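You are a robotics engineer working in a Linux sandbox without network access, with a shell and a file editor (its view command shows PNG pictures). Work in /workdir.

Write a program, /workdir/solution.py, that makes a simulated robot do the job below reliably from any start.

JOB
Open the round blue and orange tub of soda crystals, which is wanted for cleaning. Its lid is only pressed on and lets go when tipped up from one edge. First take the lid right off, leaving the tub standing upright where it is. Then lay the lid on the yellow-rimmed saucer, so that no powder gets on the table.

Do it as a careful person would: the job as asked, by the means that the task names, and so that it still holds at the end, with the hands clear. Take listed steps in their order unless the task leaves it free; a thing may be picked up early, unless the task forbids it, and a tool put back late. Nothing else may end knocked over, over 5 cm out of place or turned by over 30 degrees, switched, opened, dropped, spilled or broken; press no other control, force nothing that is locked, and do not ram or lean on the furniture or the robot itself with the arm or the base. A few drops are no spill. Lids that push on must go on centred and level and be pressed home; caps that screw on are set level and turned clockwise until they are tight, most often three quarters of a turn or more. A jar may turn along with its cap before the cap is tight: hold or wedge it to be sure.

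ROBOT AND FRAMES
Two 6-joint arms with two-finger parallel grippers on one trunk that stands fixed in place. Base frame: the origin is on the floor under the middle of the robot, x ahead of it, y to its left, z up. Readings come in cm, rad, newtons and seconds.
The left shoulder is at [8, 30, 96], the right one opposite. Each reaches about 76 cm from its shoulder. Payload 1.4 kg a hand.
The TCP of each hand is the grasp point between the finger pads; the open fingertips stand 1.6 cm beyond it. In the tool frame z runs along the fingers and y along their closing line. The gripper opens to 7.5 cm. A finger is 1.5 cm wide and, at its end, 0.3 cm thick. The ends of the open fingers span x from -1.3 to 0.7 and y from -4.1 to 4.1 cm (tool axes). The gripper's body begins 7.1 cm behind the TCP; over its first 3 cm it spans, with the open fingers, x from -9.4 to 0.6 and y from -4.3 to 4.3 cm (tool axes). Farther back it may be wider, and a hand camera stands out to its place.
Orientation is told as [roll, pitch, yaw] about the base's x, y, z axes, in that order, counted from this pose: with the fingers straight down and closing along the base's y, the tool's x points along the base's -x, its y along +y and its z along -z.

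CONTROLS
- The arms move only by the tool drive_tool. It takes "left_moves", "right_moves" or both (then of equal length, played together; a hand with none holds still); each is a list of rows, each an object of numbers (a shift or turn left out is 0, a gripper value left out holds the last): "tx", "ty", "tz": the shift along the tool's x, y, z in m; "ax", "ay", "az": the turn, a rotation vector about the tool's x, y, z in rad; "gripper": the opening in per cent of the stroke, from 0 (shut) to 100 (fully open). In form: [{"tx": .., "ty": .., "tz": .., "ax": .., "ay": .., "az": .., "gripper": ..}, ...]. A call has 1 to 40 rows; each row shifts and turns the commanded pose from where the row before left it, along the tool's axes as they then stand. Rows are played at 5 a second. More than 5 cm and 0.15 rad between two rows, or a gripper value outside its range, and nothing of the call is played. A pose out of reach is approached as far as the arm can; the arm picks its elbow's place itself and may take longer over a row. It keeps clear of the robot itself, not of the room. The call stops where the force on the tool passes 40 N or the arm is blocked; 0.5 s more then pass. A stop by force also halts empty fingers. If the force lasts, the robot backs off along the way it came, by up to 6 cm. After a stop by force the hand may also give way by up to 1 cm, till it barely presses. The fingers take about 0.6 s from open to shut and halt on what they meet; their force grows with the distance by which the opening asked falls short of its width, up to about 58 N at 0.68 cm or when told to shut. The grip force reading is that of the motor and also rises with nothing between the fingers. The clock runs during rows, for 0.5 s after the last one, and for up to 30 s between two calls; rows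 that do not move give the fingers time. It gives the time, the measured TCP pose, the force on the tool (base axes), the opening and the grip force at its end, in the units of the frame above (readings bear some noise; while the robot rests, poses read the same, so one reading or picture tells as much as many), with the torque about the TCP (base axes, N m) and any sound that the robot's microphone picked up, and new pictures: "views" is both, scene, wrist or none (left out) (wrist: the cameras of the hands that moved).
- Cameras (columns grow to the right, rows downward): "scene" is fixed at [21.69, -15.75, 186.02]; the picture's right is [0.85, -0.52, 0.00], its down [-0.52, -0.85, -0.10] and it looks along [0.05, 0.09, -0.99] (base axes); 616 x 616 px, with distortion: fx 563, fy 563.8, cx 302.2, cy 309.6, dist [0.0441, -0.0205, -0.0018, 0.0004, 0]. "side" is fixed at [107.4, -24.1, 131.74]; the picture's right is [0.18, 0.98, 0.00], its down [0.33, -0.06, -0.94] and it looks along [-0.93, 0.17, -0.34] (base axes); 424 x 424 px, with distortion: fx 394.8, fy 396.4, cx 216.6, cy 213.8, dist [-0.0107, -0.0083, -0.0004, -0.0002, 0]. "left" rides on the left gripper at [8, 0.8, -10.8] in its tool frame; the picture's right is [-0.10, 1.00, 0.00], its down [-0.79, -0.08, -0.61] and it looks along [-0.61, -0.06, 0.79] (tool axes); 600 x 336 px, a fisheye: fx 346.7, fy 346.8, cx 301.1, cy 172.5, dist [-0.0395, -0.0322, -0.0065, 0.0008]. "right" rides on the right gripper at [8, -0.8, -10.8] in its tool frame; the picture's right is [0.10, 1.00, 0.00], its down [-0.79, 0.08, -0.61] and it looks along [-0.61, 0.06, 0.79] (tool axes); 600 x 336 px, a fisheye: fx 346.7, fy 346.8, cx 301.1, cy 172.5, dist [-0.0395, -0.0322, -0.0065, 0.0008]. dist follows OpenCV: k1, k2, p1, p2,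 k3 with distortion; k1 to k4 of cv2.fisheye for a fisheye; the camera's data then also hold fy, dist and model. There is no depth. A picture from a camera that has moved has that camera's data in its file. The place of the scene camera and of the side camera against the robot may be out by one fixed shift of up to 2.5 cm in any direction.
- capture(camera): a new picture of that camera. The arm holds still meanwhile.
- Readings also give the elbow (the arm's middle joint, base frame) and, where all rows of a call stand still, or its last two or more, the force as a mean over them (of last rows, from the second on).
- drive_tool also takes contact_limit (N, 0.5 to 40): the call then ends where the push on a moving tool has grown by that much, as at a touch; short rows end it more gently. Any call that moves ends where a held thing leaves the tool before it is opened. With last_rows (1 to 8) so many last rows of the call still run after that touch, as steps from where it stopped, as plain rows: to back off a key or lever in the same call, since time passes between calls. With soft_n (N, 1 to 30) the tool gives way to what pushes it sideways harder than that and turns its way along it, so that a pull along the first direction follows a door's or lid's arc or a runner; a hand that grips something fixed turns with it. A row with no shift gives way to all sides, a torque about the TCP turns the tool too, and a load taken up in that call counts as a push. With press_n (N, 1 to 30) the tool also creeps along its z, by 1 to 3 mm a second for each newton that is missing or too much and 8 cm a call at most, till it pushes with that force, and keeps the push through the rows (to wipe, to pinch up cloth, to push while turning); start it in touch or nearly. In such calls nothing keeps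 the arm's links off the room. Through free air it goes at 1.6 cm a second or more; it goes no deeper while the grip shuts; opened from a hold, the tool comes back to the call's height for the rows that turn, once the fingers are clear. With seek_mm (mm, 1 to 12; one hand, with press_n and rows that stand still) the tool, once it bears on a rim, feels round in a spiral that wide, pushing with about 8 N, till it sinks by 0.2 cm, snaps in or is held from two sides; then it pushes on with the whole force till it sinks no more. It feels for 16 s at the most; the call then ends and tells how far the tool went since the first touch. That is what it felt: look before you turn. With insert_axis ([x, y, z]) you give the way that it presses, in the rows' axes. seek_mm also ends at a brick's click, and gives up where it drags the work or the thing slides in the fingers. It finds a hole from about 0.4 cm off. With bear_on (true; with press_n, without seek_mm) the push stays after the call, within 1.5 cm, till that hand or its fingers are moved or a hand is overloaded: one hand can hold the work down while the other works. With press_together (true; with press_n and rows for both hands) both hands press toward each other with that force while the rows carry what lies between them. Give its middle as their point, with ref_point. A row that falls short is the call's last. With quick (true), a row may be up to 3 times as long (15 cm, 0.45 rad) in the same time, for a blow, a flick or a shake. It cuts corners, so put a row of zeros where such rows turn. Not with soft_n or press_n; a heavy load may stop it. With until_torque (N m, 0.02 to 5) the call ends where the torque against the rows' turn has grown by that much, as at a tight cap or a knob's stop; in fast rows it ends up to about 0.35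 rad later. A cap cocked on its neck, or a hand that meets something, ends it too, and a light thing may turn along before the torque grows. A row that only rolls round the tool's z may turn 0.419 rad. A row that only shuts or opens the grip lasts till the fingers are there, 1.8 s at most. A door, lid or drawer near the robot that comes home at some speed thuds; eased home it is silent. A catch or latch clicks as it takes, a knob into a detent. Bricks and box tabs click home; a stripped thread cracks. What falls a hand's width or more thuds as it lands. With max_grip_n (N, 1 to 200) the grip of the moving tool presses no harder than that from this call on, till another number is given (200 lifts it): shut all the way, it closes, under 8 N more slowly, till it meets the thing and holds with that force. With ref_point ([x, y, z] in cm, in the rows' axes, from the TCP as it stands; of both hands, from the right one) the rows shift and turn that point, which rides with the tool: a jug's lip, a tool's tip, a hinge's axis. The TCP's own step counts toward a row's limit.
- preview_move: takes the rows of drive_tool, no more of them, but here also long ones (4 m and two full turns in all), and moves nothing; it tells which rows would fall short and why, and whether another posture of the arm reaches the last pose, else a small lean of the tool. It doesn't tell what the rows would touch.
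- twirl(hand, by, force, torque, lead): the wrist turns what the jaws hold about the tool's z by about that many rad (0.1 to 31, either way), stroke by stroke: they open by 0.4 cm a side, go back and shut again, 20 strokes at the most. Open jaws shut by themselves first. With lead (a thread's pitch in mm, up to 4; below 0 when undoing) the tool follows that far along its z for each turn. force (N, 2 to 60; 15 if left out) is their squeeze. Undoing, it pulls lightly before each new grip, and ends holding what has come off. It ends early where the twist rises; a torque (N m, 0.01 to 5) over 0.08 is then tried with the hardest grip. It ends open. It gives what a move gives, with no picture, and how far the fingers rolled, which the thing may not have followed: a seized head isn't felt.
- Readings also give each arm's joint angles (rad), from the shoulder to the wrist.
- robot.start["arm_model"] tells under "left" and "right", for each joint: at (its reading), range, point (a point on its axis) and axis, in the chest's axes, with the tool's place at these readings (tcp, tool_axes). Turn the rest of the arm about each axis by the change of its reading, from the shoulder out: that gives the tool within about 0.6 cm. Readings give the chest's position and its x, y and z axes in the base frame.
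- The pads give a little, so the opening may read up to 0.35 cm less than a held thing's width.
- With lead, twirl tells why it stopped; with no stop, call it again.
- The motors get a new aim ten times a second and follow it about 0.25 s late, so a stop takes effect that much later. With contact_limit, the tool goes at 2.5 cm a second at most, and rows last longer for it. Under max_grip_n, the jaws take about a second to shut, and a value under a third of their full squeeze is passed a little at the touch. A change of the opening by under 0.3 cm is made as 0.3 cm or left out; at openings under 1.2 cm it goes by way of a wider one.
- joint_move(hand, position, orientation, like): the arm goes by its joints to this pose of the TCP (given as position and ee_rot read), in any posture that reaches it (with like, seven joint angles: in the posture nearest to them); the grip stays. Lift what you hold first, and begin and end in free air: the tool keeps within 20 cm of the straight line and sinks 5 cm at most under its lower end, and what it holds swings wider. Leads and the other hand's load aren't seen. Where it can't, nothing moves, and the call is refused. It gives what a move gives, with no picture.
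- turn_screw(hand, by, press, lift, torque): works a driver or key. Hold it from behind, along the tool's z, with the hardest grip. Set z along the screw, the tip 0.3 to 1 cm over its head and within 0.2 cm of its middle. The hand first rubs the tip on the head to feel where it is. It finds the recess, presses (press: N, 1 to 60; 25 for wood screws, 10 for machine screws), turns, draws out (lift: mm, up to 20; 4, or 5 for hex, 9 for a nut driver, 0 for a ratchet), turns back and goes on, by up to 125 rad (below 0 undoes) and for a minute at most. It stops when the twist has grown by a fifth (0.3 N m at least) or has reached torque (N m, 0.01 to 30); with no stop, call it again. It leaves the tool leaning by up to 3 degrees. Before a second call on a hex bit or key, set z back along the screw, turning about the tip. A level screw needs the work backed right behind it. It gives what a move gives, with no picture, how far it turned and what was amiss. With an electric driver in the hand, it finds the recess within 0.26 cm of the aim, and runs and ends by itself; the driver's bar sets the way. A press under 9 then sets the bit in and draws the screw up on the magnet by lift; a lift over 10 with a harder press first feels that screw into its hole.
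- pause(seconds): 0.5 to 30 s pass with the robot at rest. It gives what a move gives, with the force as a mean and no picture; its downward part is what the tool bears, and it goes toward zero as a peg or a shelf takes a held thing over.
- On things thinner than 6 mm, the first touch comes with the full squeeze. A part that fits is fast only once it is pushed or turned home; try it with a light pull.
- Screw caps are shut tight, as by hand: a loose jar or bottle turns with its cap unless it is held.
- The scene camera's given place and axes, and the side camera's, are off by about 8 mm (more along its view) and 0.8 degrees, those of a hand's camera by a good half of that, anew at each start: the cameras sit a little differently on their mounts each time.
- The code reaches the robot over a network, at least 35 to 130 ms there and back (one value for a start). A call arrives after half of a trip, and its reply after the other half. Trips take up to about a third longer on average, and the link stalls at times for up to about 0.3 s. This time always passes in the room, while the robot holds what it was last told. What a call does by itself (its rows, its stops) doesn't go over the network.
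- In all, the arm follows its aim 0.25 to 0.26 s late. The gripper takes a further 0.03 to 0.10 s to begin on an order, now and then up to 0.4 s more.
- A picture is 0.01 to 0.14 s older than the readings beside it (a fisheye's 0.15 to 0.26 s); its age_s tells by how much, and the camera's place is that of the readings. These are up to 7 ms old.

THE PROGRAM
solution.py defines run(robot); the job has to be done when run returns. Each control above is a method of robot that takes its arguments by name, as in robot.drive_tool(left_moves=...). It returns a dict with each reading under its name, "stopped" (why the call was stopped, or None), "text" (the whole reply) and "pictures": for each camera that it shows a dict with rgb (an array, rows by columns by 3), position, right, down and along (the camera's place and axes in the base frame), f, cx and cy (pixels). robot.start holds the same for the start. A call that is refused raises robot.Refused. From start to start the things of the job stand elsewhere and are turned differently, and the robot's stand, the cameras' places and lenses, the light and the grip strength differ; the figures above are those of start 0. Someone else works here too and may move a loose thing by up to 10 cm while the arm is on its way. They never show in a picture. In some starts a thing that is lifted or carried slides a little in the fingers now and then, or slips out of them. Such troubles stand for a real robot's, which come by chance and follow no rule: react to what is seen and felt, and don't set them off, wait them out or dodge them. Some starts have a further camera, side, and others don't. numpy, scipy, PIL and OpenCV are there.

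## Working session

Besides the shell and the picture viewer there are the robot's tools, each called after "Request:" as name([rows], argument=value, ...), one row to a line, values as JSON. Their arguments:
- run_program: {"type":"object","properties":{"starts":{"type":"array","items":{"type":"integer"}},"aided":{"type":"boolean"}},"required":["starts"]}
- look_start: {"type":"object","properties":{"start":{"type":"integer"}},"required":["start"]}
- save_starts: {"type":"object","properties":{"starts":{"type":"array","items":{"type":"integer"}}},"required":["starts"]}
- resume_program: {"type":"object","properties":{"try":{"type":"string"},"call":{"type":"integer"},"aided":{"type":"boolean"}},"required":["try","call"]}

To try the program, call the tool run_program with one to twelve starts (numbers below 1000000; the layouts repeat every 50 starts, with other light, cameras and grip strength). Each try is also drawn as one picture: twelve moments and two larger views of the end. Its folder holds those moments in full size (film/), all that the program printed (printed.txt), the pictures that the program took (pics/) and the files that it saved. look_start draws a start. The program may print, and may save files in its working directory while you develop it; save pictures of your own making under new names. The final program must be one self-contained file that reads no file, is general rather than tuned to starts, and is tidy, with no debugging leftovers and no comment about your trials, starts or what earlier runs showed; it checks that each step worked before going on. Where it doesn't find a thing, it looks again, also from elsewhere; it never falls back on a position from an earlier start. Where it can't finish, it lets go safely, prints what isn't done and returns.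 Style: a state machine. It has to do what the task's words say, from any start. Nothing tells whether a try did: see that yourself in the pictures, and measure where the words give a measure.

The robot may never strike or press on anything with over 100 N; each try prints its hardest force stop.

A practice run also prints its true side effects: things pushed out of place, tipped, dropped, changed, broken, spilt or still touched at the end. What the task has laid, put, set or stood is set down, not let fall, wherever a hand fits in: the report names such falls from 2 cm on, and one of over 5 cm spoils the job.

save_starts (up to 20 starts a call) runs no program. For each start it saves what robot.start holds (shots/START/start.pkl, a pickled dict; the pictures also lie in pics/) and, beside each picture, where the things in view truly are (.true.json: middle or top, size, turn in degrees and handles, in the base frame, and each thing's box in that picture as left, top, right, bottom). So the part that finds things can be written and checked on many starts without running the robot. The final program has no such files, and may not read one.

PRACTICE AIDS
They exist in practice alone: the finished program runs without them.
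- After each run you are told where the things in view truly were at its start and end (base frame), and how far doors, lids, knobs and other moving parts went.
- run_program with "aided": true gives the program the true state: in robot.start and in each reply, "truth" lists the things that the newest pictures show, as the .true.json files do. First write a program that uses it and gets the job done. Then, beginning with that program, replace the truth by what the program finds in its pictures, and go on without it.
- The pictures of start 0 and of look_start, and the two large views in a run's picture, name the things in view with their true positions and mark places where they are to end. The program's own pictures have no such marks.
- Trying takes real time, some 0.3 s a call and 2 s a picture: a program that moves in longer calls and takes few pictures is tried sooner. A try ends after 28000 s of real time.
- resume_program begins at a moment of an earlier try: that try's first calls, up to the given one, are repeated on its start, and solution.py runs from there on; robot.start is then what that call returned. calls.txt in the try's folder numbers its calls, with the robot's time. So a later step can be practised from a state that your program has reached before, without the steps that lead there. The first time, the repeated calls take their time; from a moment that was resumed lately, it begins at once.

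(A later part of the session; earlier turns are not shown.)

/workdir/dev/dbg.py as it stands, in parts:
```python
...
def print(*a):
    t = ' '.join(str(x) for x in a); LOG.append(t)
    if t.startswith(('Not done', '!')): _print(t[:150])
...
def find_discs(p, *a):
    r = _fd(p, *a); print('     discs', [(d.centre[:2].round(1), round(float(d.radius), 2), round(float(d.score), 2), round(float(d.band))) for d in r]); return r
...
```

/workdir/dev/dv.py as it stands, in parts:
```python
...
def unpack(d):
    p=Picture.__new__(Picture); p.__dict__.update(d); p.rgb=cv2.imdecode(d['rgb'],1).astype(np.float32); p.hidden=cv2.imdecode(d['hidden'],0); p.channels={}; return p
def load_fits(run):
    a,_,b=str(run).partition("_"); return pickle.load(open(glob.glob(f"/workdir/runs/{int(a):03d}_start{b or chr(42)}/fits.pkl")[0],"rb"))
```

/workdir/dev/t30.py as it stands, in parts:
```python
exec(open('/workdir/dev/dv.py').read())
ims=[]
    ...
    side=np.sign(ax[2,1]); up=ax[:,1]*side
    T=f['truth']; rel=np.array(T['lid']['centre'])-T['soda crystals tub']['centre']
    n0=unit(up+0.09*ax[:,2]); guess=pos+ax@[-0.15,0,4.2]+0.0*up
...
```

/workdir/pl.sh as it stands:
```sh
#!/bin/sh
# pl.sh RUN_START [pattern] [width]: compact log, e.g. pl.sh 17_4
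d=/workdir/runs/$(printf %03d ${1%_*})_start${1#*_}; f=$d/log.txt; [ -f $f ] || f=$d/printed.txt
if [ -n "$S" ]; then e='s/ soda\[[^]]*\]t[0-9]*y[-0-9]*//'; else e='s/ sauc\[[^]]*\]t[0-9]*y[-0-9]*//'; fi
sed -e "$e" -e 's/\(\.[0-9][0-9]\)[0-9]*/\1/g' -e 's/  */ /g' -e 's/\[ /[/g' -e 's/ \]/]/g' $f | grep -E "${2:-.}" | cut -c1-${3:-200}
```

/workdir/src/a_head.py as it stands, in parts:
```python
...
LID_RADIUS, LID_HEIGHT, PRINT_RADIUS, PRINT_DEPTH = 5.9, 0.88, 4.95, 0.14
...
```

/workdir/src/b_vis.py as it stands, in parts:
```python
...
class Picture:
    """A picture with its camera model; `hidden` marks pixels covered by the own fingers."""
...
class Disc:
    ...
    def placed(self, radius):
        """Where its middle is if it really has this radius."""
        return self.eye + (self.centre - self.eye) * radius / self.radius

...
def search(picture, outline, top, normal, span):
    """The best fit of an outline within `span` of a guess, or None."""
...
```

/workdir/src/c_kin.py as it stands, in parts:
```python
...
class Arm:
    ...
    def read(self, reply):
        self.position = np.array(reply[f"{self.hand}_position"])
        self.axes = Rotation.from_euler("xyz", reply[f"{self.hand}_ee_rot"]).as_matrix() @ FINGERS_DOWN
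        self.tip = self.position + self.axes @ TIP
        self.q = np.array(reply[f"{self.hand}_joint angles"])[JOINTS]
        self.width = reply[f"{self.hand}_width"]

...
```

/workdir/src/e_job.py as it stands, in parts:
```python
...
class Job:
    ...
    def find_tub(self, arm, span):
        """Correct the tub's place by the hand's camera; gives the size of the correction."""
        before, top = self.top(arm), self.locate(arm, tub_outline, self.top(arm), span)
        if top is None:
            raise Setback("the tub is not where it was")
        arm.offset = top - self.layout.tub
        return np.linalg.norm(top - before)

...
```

View /workdir/v/a.png

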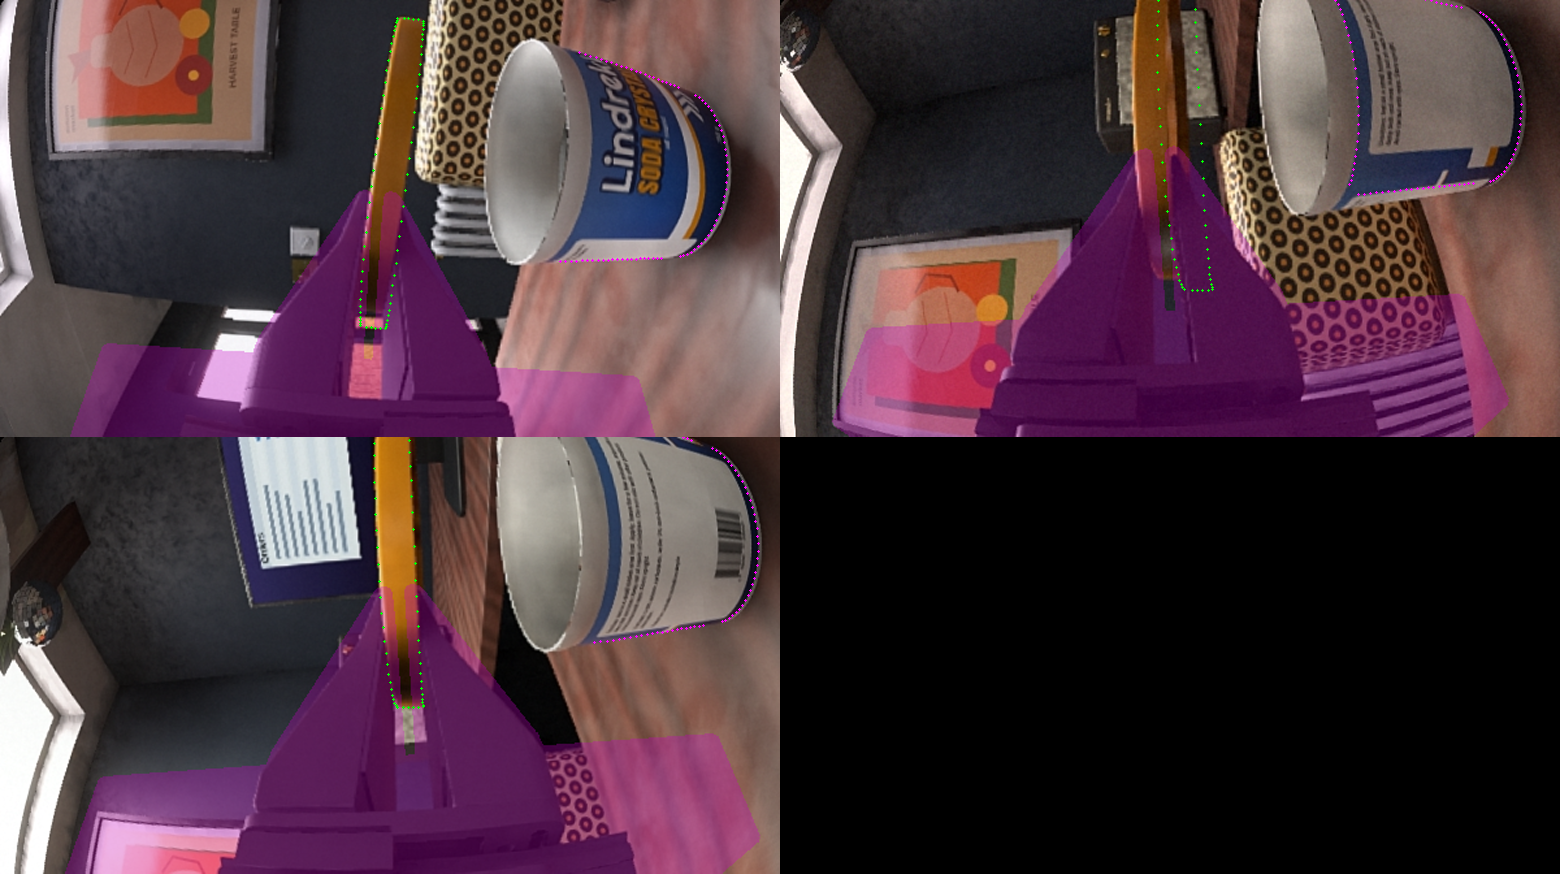

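```bash
cd /workdir && for d in runs/035_*; do echo $d; grep discs $d/log.txt | sed -e 's/array//g' -e 's/  */ /g' | cut -c1-200 | sed -n '1p;$p'; done; ls dev | tr '\n' ' '
```

```text
runs/035_start0
 discs [(([38.8, 17.2]), 6.88, 1.43, 6), (([44. , 0.8]), 6.38, 1.41, 42)]
 discs [(([38.8, 17.2]), 6.88, 1.34, 22), (([44.5, 0.5]), 6.0, 0.96, 0)]
runs/035_start10
 discs [(([ 63.8, -16.8]), 6.25, 1.3, 39), (([44. , 2.5]), 7.0, 1.11, 2)]
 discs [(([44. , 2.2]), 6.88, 1.26, 7), (([ 64.5, -17.2]), 6.0, 0.69, 0)]
runs/035_start11
 discs [(([68. , -2.5]), 6.12, 1.42, 31), (([59.5, 23.8]), 6.75, 1.38, 10)]
 discs [(([59.5, 23.8]), 6.75, 1.38, 10), (([68.5, -3. ]), 6.0, 0.62, 2)]
runs/035_start14
 discs [(([59.5, -3.2]), 6.12, 1.44, 65), (([41. , 19.2]), 6.75, 1.35, 5)]
 discs [(([41.2, 19.5]), 6.75, 1.19, 37), (([60.5, -3.5]), 5.75, 0.8, 0)]
runs/035_start2
 discs [(([60.5, 0.5]), 6.88, 1.32, 4), (([ 68.2, -25.2]), 6.25, 1.3, 68)]
 discs [(([ 69. , -23.5]), 6.38, 1.34, 65), (([60.5, 0.5]), 6.88, 1.32, 5)]
runs/035_start21
 discs [(([ 76.2, -13.2]), 6.25, 1.46, 40), (([53.8, -0.8]), 6.75, 1.36, 4)]
 discs [(([53.5, -0.8]), 6.75, 1.29, 13), (([ 76.8, -13.5]), 6.0, 0.88, 0)]
runs/035_start29
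 discs [(([ 58.2, -22.8]), 6.12, 1.31, 96), (([70. , 8.8]), 6.75, 1.12, 4)]
 discs [(([70. , 8.8]), 6.75, 1.12, 4), (([ 59.2, -23.5]), 5.88, 0.8, 0)]
runs/035_start3
 discs [(([ 70.2, -23.2]), 6.12, 1.43, 55), (([61.5, -3.2]), 6.75, 1.35, 5)]
 discs [(([61.5, -3.2]), 6.75, 1.36, 5), (([ 71. , -23.8]), 6.12, 0.68, 8)]
runs/035_start6
 discs [(([ 66.5, -16.2]), 6.88, 1.44, 6), (([72.2, 13.5]), 6.38, 1.33, 84)]
 discs [(([ 66.2, -16.8]), 6.88, 1.27, 14), (([72.5, 13.2]), 6.0, 0.96, 1)]
runs/035_start8
 discs [(([38.8, 20.5]), 6.88, 1.37, 6), (([ 55.5, -18.8]), 6.12, 1.26, 28)]
 discs [(([38.8, 20.5]), 6.88, 1.37, 6), (([ 56., -19.]), 6.12, 1.29, 27)]
dbg.py dv.py e1.py e2.py e3.py e4.py e5.py e6.py e7.py e8.py e9.py ed.py lib.py params.json s21.py t1.py t10.py t11.py t12.py t13.py t14.py t15.py t16.py t17.py t18.py t19.py t2.py t20.py t21.py t22.py t23.py t24.py t25.py t26.py t27.py t28.py t29.py t3.py t30.py t4.py t5.py t6.py t7.py t8.py t9.py vis.py x1.py x2.py x3.py x4.py x5.py x6.py x7.py 
```

```bash
cd /workdir && S=1 ./pl.sh 35_0 . 170 | sed -n '/^carry/,$p'; ./pl.sh 35_2 . 230 | sed -n '/^clamp/,/^survey/p' | grep -v -E 'fit|locate|cap' | head -60
```

```text
carry
 #54 t82 | l [36.42 21.2 105.26] e[0.3 -0.12 -0.21] w0.86 F[3 1 0] m0.15 lid[40.0,16.7,104.6]t3y-17 sauc[39.6,17.7,89.5]t0y117
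 #55 t84 | l [36.1 21.28 104.62] e[-0.02 0.07 -0.24] w0.86 F[0 1 -1] m0.20 lid[39.4,17.0,103.3]t10y-16 sauc[39.6,17.7,89.5]t0y117
 #56 cap left lid[39.4,17.0,103.3]t10y-16 sauc[39.6,17.7,89.5]t0y117
 fit saucer [39.37 17.57 90.5] d[-0.33 -0.06 -0.] n[0.57 1.37] 74 1.00
 locate [39.51 17.91 90.45]
 #57 t86 | l [36.14 21.96 97.19] e[0.02 0.07 0.18] w0.86 F[-1 -1 1] m0.20 lid[39.4,17.4,95.9]t11y-16 sauc[39.6,17.7,89.5]t0y117
 #58 cap left lid[39.4,17.4,95.9]t11y-16 sauc[39.6,17.7,89.5]t0y117
 fit saucer [39.53 17.95 90.44] d[0.08 0.2 -0.08] n[0.55 1.17] 69 1.00
 locate [39.6 18.09 90.39]
 #59 t87 | l [36.39 22.01 94.78] e[0.21 0.06 0.19] w0.86 F[-1 0 2] m0.20 lid[39.7,17.5,93.5]t11y-16 sauc[39.6,17.7,89.5]t0y117
 #60 cap left lid[39.7,17.5,93.5]t11y-16 sauc[39.6,17.7,89.5]t0y117
 fit saucer [39.54 17.93 90.49] d[-0.01 -0.06 0.04] n[0.56 1.26] 53 0.98
 locate [39.58 18.03 90.43]
 #61 t88 | l [36.25 21.94 94.16] e[0.23 0.09 0.11] w0.86 F[0 0 1] m0.20 lid[39.5,17.5,92.8]t11y-16 sauc[39.6,17.7,89.5]t0y117
lay
 #62 t90 | l [36.22 21.86 92.83] e[0.18 -0. 0.42] w0.86 F[-1 0 3] m0.19 lid[39.5,17.4,91.6]t10y-16 sauc[39.7,17.7,89.5]t0y116
 #63 t91 | l [36.2 21.91 92.69] e[0.16 0.05 0.29] w1.66 F[0 0 2] m0.19 lid[39.5,17.5,91.4]t7y-16 sauc[39.7,17.7,89.5]t0y116
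 #64 t93 | l [36.32 21.9 91.51] e[-0.11 -0.05 -0.22] w1.66 F[1 0 -3] m0.42 lid[39.2,17.8,90.9]t5y-16 sauc[39.7,17.7,89.5]t0y116
 #65 t95 | l [34.31 24.31 91.97] e[-0.17 -0.07 -0.42] w1.66 F[1 0 -2] m0.38 lid[38.8,18.3,90.7]t6y-16 sauc[39.6,17.7,89.5]t0y116
check
 #66 t97 | l [32.89 25.7 101.23] e[-0.16 -0.09 -0.71] w7.49 F[1 -1 -2] m0.35 lid[38.8,18.3,90.7]t6y-16 sauc[39.6,17.7,89.5]t0y116
 #67 cap left lid[38.8,18.3,90.7]t6y-16 sauc[39.6,17.7,89.5]t0y116
 fit lid [39.17 18.77 90.46] d[-2.86 0.92 2.44] n[6.24 -3.36] 146 1.00
 locate [40.28 18.17 91.63]
 #68 t100 | l [33.78 29.9 106.93] e[-0.02 0.04 -0.1] w7.49 F[-3 0 -4] m0.19 | r [28.53 -46.4 106.81] e[0.08 0.01 -0.21] w7.49 F[0 0 0] m0.18 lid[38.8,18.3,90.7]t6y-16 sau
 #71 cap scene lid[38.8,18.3,90.7]t6y-16 sauc[39.6,17.7,89.5]t0y116
 discs [(array([38.8, 17.2]), 6.88, 1.34, 22), (array([44.5, 0.5]), 6.0, 0.96, 0)]
! Q12+
clamp
 #13 t25 | l [66.37 -16.85 99.73] e[0. 0.31 0.86] w1.26 F[-8 5 2] m0.28 soda[67.5,-23.2,94.0]t0y-27 lid[67.5,-23.2,99.2]t0y-27
 #15 t26 | l [66.26 -17.19 99.37] e[0.04 0.11 -1.38] w1.26 F[2 -1 -1] m0.28 soda[67.5,-23.2,94.0]t0y-27 lid[67.5,-23.2,99.2]t0y-27
 #17 t28 | r [64.52 -27.36 96.07] e[-0.07 -0.14 0.53] w7.51 F[-13 3 -3] m0.23 soda[67.5,-23.2,94.0]t0y-27 lid[67.5,-23.2,99.2]t0y-27
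 #18 t29 | l [66.23 -17.91 100.97] e[-0.08 0.28 1.69] w1.26 F[-9 6 1] m0.20 | r [64.9 -26.58 95.75] e[-0.04 -0.11 0.39] w7.51 F[-8 1 -3] m0.19 soda[67.5,-23.2,94.0]t0y-27 lid[67.5,-23.2,99.2]t0y-27
 #19 t30 | l [66.52 -17.86 99.2] e[-0.03 0.1 0.85] w1.26 F[-10 6 2] m0.19 soda[67.5,-23.2,94.0]t0y-27 lid[67.5,-23.2,99.2]t0y-27
 #20 t32 | l [66.35 -18.02 98.95] e[0.22 0.12 -1.48] w1.26 F[8 -5 -2] m0.20 soda[67.5,-23.2,94.0]t0y-27 lid[67.5,-23.2,99.2]t0y-27
 #21 t33 | l [66.36 -17.9 99.86] e[0.08 -0.05 -1.36] w1.26 F[7 -4 -3] m0.20 soda[67.5,-23.2,94.0]t0y-27 lid[67.5,-23.2,99.2]t0y-27
 #22 t35 | l [66.92 -18.28 100.63] e[0.55 0.88 1.51] w1.26 F[-5 4 2] m0.10 | r [65.4 -26.25 95.87] e[-0.13 -0.56 0.45] w7.51 F[-9 0 -3] m0.13 soda[67.7,-23.3,94.0]t0y-29 lid[67.7,-23.3,99.2]t0y-29
 #23 t36 | l [66.56 -18.7 99.98] e[1.27 1.69 1.03] w1.26 F[-10 10 2] m0.11 | r [65.38 -26.07 95.72] e[0.27 -1.84 0.63] w7.51 F[5 -4 2] m0.13 soda[67.7,-23.3,94.0]t0y-29 lid[67.7,-23.3,99.2]t0y-29
 #24 t37 | l [66.52 -18.83 100.04] e[2.33 2.74 1.22] w1.26 F[1 5 1] m0.10 | r [65.42 -25.94 95.58] e[0.78 -3.15 0.79] w7.51 F[5 -7 3] m0.11 soda[67.8,-23.3,94.0]t0y-29 lid[67.8,-23.3,99.2]t0y-29
 #25 t38 | l [66.43 -19. 100.] e[3.36 3.74 1.33] w1.26 F[-6 10 2] m0.10 | r [65.47 -25.79 95.12] e[1.31 -4.42 0.62] w7.51 F[-12 -6 -1] m0.13 soda[67.8,-23.3,94.0]t0y-29 lid[67.8,-23.3,99.2]t0y-29
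 #26 t39 | l [66.3 -19.09 100.04] e[4.36 4.76 1.49] w1.26 F[-4 12 1] m0.11 | r [65.49 -25.67 95.04] e[1.86 -5.7 0.82] w7.51 F[-7 -9 1] m0.14 soda[67.8,-23.3,94.0]t0y-29 lid[67.8,-23.3,99.2]t0y-29
 #27 t40 | l [66.23 -19.21 100.14] e[5.46 5.73 1.76] w1.26 F[15 0 -1] m0.10 | r [65.52 -25.54 95.03] e[2.44 -6.96 1.05] w7.51 F[5 -13 6] m0.14 soda[67.8,-23.3,94.0]t0y-29 lid[67.8,-23.3,99.2]t0y-29
 SQUEEZE 12.0 [(array([-2., -10., -2.]), 0.96), (array([-2., 12., -1.]), 0.71)]
pry
 #28 STOP stopped in row 1 (left hand): the arm was blocked (hand on something outside); the commanded pose is now the measured one []
 #28 t41 | l [66.73 -18.61 100.27] e[-0.02 -0.02 0.02] w1.85 F[-8 8 1] m0.12 soda[67.9,-23.4,94.0]t0y-28 lid[67.9,-23.4,99.2]t0y-28
Not done: stopped in row 1 (left hand): the arm was blocked (hand on something outside); the commanded pose is now the measured one
recover
 #29 t42 | l [65.27 -16.3 100.01] e[-0.22 -0.66 -0.83] w1.85 F[6 -5 -1] m0.49 | r [63.69 -28.08 94.62] e[-0.18 0.59 -0.82] w7.51 F[8 -2 1] m0.31 soda[67.9,-23.4,94.0]t0y-28 lid[67.9,-23.4,99.2]t0y-28
survey
clamp
 #42 t67 | l [66.68 -17.42 99.93] e[-0.06 0.11 0.95] w1.26 F[-8 7 2] m0.19 soda[67.9,-23.4,94.0]t0y-28 lid[67.9,-23.4,99.2]t0y-28
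 #44 t68 | l [66.85 -17.1 98.79] e[-0.03 -0.18 -1.59] w1.26 F[6 -3 -2] m0.21 soda[67.9,-23.4,94.0]t0y-28 lid[67.9,-23.4,99.2]t0y-28
 #45 t70 | l [66.68 -17.32 99.43] e[0.08 0.03 -2.07] w1.26 F[0 1 -4] m0.21 soda[67.9,-23.4,94.0]t0y-28 lid[67.9,-23.4,99.2]t0y-28
 #47 t71 | r [64.92 -27.46 95.5] e[0.05 -0.13 0.43] w7.51 F[-8 2 -3] m0.14 soda[67.9,-23.4,94.0]t0y-28 lid[67.9,-23.4,99.2]t0y-28
 #48 t72 | r [64.77 -27.59 96.45] e[-0.09 -0.02 -0.39] w7.51 F[-3 1 -2] m0.12 soda[67.9,-23.4,94.0]t0y-28 lid[67.9,-23.4,99.2]t0y-28
 #49 t73 | r [64.92 -27.47 96.12] e[-0.05 -0.13 -0.29] w7.51 F[12 -3 2] m0.13 soda[67.9,-23.4,94.0]t0y-28 lid[67.9,-23.4,99.2]t0y-28
 #50 t74 | l [66.77 -18.05 99.72] e[0.01 0.27 0.57] w1.26 F[-9 7 2] m0.14 | r [65.33 -26.65 95.9] e[-0.07 -0.09 0.48] w7.51 F[8 -2 3] m0.10 soda[67.9,-23.4,94.0]t0y-28 lid[67.9,-23.4,99.2]t0y-28
 #51 t76 | l [67.03 -18.86 99.31] e[0.21 0.47 0.67] w1.26 F[-10 8 2] m0.04 | r [65.69 -26.27 95.78] e[-0.3 -0.5 0.54] w7.51 F[-2 -1 1] m0.04 soda[68.0,-23.3,94.0]t0y-28 lid[68.0,-23.3,99.2]t0y-28
 #52 t77 | l [66.94 -19.03 99.34] e[1.28 1.61 0.83] w1.26 F[-1 4 1] m0.03 | r [65.73 -26.12 95.72] e[0.18 -1.93 0.82] w7.51 F[9 -6 5] m0.04 soda[68.0,-23.3,94.0]t0y-28 lid[68.0,-23.3,99.2]t0y-28
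 #53 t78 | l [66.92 -19.18 99.36] e[2.43 2.74 0.99] w1.26 F[-5 9 2] m0.03 | r [65.8 -25.94 95.31] e[0.74 -3.3 0.73] w7.51 F[7 -7 2] m0.05 soda[68.1,-23.3,94.0]t0y-28 lid[68.1,-23.3,99.2]t0y-28
 #54 t78 | l [66.74 -19.29 99.47] e[3.47 3.88 1.23] w1.26 F[14 -1 -1] m0.03 | r [65.82 -25.79 94.89] e[1.28 -4.69 0.62] w7.51 F[6 -9 2] m0.05 soda[68.1,-23.3,94.0]t0y-28 lid[68.1,-23.3,99.2]t0y-28
 #55 t79 | l [66.66 -19.4 99.41] e[4.62 4.97 1.34] w1.26 F[3 8 0] m0.03 | r [65.81 -25.66 94.74] e[1.83 -6.07 0.76] w7.51 F[-2 -10 0] m0.03 soda[68.1,-23.3,94.0]t0y-28 lid[68.1,-23.3,99.2]t0y-28
 #56 t80 | l [66.56 -19.5 99.9] e[5.78 6.05 1.95] w1.26 F[-8 17 3] m0.03 | r [65.84 -25.54 94.73] e[2.45 -7.43 1.] w7.51 F[5 -13 5] m0.03 soda[68.2,-23.4,94.0]t0y-27 lid[68.2,-23.4,99.2]t0y-27
 SQUEEZE 18.0 [(array([-0., -12., -1.]), 1.01), (array([-1., 13., -2.]), 0.75)]
pry
 #57 t81 | l [66.62 -19.42 100.3] e[6.06 5.89 -2.78] w1.78 F[-9 16 -1] m0.03 soda[68.2,-23.4,94.0]t0y-27 lid[68.2,-23.4,99.2]t0y-27
 #59 STOP stopped in row 1 (left hand): the arm was blocked (hand on something outside); the commanded pose is now the measured one []
 #59 t83 | l [67.33 -18.71 100.65] e[0.07 0.09 -0.08] w3.96 F[-9 7 1] m0.04 soda[68.3,-23.5,94.0]t0y-26 lid[68.3,-23.6,99.4]t1y-27
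Not done: stopped in row 1 (left hand): the arm was blocked (hand on something outside); the commanded pose is now the measured one
recover
 #60 t85 | l [65.61 -16.64 101.32] e[-0.37 -0.78 -0.03] w3.96 F[9 -6 -2] m0.40 | r [64.06 -28.11 94.09] e[-0.23 0.81 -0.91] w7.51 F[8 -2 1] m0.21 soda[68.3,-23.5,94.0]t0y-26 lid[68.3,-23.5,99.3]t0y-23
survey
clamp
 #73 t110 | l [67.25 -16.62 99.95] e[0.08 0.36 0.94] w1.26 F[-7 6 2] m0.31 soda[68.3,-23.5,94.0]t0y-26 lid[68.3,-23.5,99.3]t0y-23
 #75 t112 | r [65.02 -29.01 95.1] e[-0.04 0.28 0.2] w7.51 F[-7 3 -1] m0.38 soda[68.3,-23.5,94.0]t0y-26 lid[68.3,-23.5,99.3]t0y-23
 #76 t113 | r [65.07 -29.31 95.3] e[0.11 0.14 -0.83] w7.51 F[10 -4 1] m0.38 soda[68.3,-23.5,94.0]t0y-26 lid[68.3,-23.5,99.3]t0y-23
 #78 t115 | r [65.18 -28.02 96.05] e[-0.03 -0.14 -1.13] w7.51 F[0 0 -2] m0.41 soda[68.3,-23.5,94.0]t0y-26 lid[68.3,-23.5,99.3]t0y-23
 #80 t117 | r [65.5 -27.57 96.82] e[0.14 -0.05 1.19] w7.51 F[5 -1 2] m0.31 soda[68.3,-23.5,94.0]t0y-26 lid[68.3,-23.5,99.3]t0y-23
 #81 t118 | r [65.39 -27.81 95.54] e[0.05 0.03 0.64] w7.51 F[0 0 1] m0.33 soda[68.3,-23.5,94.0]t0y-26 lid[68.3,-23.5,99.3]t0y-23
 #82 t119 | r [65.18 -27.52 95.56] e[-0.06 -0.12 -1.18] w7.51 F[2 -1 -1] m0.33 soda[68.3,-23.5,94.0]t0y-26 lid[68.3,-23.5,99.3]t0y-23
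 #83 t120 | r [65.38 -27.85 96.3] e[-0.15 0.09 -1.24] w7.51 F[-4 3 -3] m0.32 soda[68.3,-23.5,94.0]t0y-26 lid[68.3,-23.5,99.3]t0y-23
 #84 t122 | l [67.2 -17.7 99.89] e[-0.01 0.2 1.] w1.26 F[-10 6 3] m0.21 | r [65.83 -26.94 96.18] e[-0.07 -0.12 0.53] w7.51 F[-6 1 1] m0.27 soda[68.3,-23.5,94.0]t0y-26 lid[68.3,-23.5,99.3]t0y-23
 #85 t123 | l [67.35 -18.54 99.68] e[0.12 0.32 0.83] w1.26 F[-14 11 4] m0.12 | r [66.18 -26.36 95.96] e[-0.28 -0.37 0.39] w7.51 F[-8 0 -1] m0.23 soda[68.4,-23.5,94.0]t0y-27 lid[68.3,-23.6,99.3]t0y-23
 #86 t124 | l [67.33 -18.73 99.69] e[1.36 1.68 1.03] w1.26 F[-13 12 3] m0.11 | r [66.26 -26.19 95.6] e[0.31 -1.9 0.43] w7.51 F[-10 0 -2] m0.24 soda[68.5,-23.5,94.0]t0y-27 lid[68.4,-23.5,99.3]t0y-23
 #87 t125 | l [67.3 -18.88 99.75] e[2.63 3.02 1.28] w1.26 F[2 4 1] m0.10 | r [66.26 -26.05 95.44] e[0.88 -3.41 0.68] w7.51 F[-1 -5 2] m0.22 soda[68.5,-23.5,94.0]t0y-27 lid[68.5,-23.5,99.3]t0y-23
 SQUEEZE 25.0 [(array([-7., 1., -1.]), 0.92), (array([1., 6., -2.]), 0.42)]
pry
```

```bash
cd /workdir && cat > dev/t31.py <<'E'
exec(open('/workdir/dev/dv.py').read())
for d in sorted(glob.glob('runs/03[56]_*')):
    F=pickle.load(open(d+'/fits.pkl','rb')); done=set(); out=[]
    for f in F:
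        if f['outline']!='tub_outline' or f['n'] in done: continue
        p=unpack(f['pic']); top,n,found,share=f['fit']
        if (p.position-top)@n<6 or share<0.5: continue
        done.add(f['n'])
        lid=search(p,lid_outline,top,n,2.5); body=search(p,body_outline,top,n,2.5)
        T=f['truth']; rel=np.array(T['lid']['centre'])-T['soda crystals tub']['centre']-[0,0,5.25]
        if lid and body: out.append(f"#{f['n']} s{share:.2f} e{(lid.top-body.top-rel).round(1)} {np.degrees(np.linalg.norm(lid.normal-body.normal)):.0f}d {lid.share:.2f}/{body.share:.2f}")
        else: out.append(f"#{f['n']} s{share:.2f} {bool(lid)} {bool(body)}")
    print(d[5:], ' | '.join(out[-2:]).replace('  ',' '))
E
python3 dev/t31.py
cat > dev/t32.py <<'E'
exec(open('/workdir/dev/dv.py').read())
for cam in ('scene','side'):
    L=[];S=[];Z=[]
    for s in range(36):
        st=pickle.load(open(f'shots/{s}/start.pkl','rb'))
        if cam not in st['pictures']: continue
        d=find_discs(Picture(st['pictures'][cam]),95.0)
        if len(d)<2: print(cam,s,'few'); continue
        l,sa=sorted(d[:2],key=lambda x:-x.band); L.append(l.band); S.append(sa.band); Z.append(l.placed(LID_RADIUS)[2])
        if len(d)>2: print(cam,s,'extra',[(round(float(x.score),2),round(float(x.band))) for x in d])
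    print(cam,'lid',np.sort(L).round()[:6],'saucer',np.sort(S).round()[-6:],'z',np.percentile(Z,[0,10,50,90,100]))
E
python3 dev/t32.py
```

```text
035_start0 #40 s0.96 e[0. 0. 0.2] 1d 1.00/0.88 | #42 s0.96 e[ 0.1 -0.1 0.1] 1d 1.00/0.90
035_start10 #36 s0.98 e[0. 0. 0.2] 1d 1.00/0.94 | #38 s0.99 e[ 0. -0.  0.1] 0d 1.00/0.97
035_start11 #37 s0.90 e[-1.4 1.1 1.6] 5d 1.00/0.79 | #39 s0.92 e[-0.8 1.2 1.5] 1d 1.00/0.75
035_start14 #42 s0.97 e[ 0.2 -0.3 -0.1] 1d 1.00/0.94 | #44 s0.98 e[ 0.1 -0.2 -0.1] 1d 1.00/0.95
035_start2 #107 s0.60 e[-0. -0.2 -0.1] 6d 0.99/0.86 | #109 s0.71 e[ 0.1 -0.2 0. ] 5d 1.00/0.92
035_start21 #40 s0.95 e[-0.1 0.  0.2] 0d 1.00/0.86 | #42 s0.94 e[-0.1 -0.  0.2] 0d 1.00/0.88
035_start29 #67 s0.93 e[-0. -0.1 -0.2] 0d 1.00/0.83 | #69 s0.96 e[-0. -0.2 -0.2] 0d 1.00/0.86
035_start3 #41 s0.89 e[-0.  0.5 0.3] 2d 0.99/0.72 | #43 s0.91 e[-0.2 0.5 0.5] 1d 1.00/0.78
035_start6 #35 s0.98 e[ 0.2 -0.1 -0.2] 1d 1.00/0.91 | #37 s0.98 e[ 0.2 -0.1 -0.2] 1d 1.00/0.93
035_start8 #38 s0.96 e[-0.1 -0.1 0.1] 1d 1.00/0.85 | #40 s0.96 e[-0.2 -0.1 0.1] 1d 1.00/0.88
036_start1 #39 s0.98 e[-0.3 0.4 0.4] 1d 1.00/0.97 | #41 s0.97 e[-0.  0.1 0.2] 1d 1.00/0.94
036_start11 #38 s0.89 e[-1.5 1.2 1.6] 5d 1.00/0.81 | #40 s0.93 e[-0.7 1.2 1.6] 1d 1.00/0.74
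036_start8 #39 s0.95 e[-3.9 -0.3 4.3] 1d 1.00/0.75 | #41 s0.95 e[0.1 0.1 0. ] 0d 0.99/0.84
scene 3 extra [(1.43, 53), (1.34, 5), (0.55, 0)]
scene lid [16. 18. 19. 23. 24. 28.] saucer [ 9. 10. 10. 10. 10. 11.] z [ 98.17  98.27  99.79 101.28 102.05]
side lid [16. 32. 33. 37. 37. 42.] saucer [22. 22. 23. 24. 24. 31.] z [ 99.61 100.1  101.21 101.92 102.68]
```

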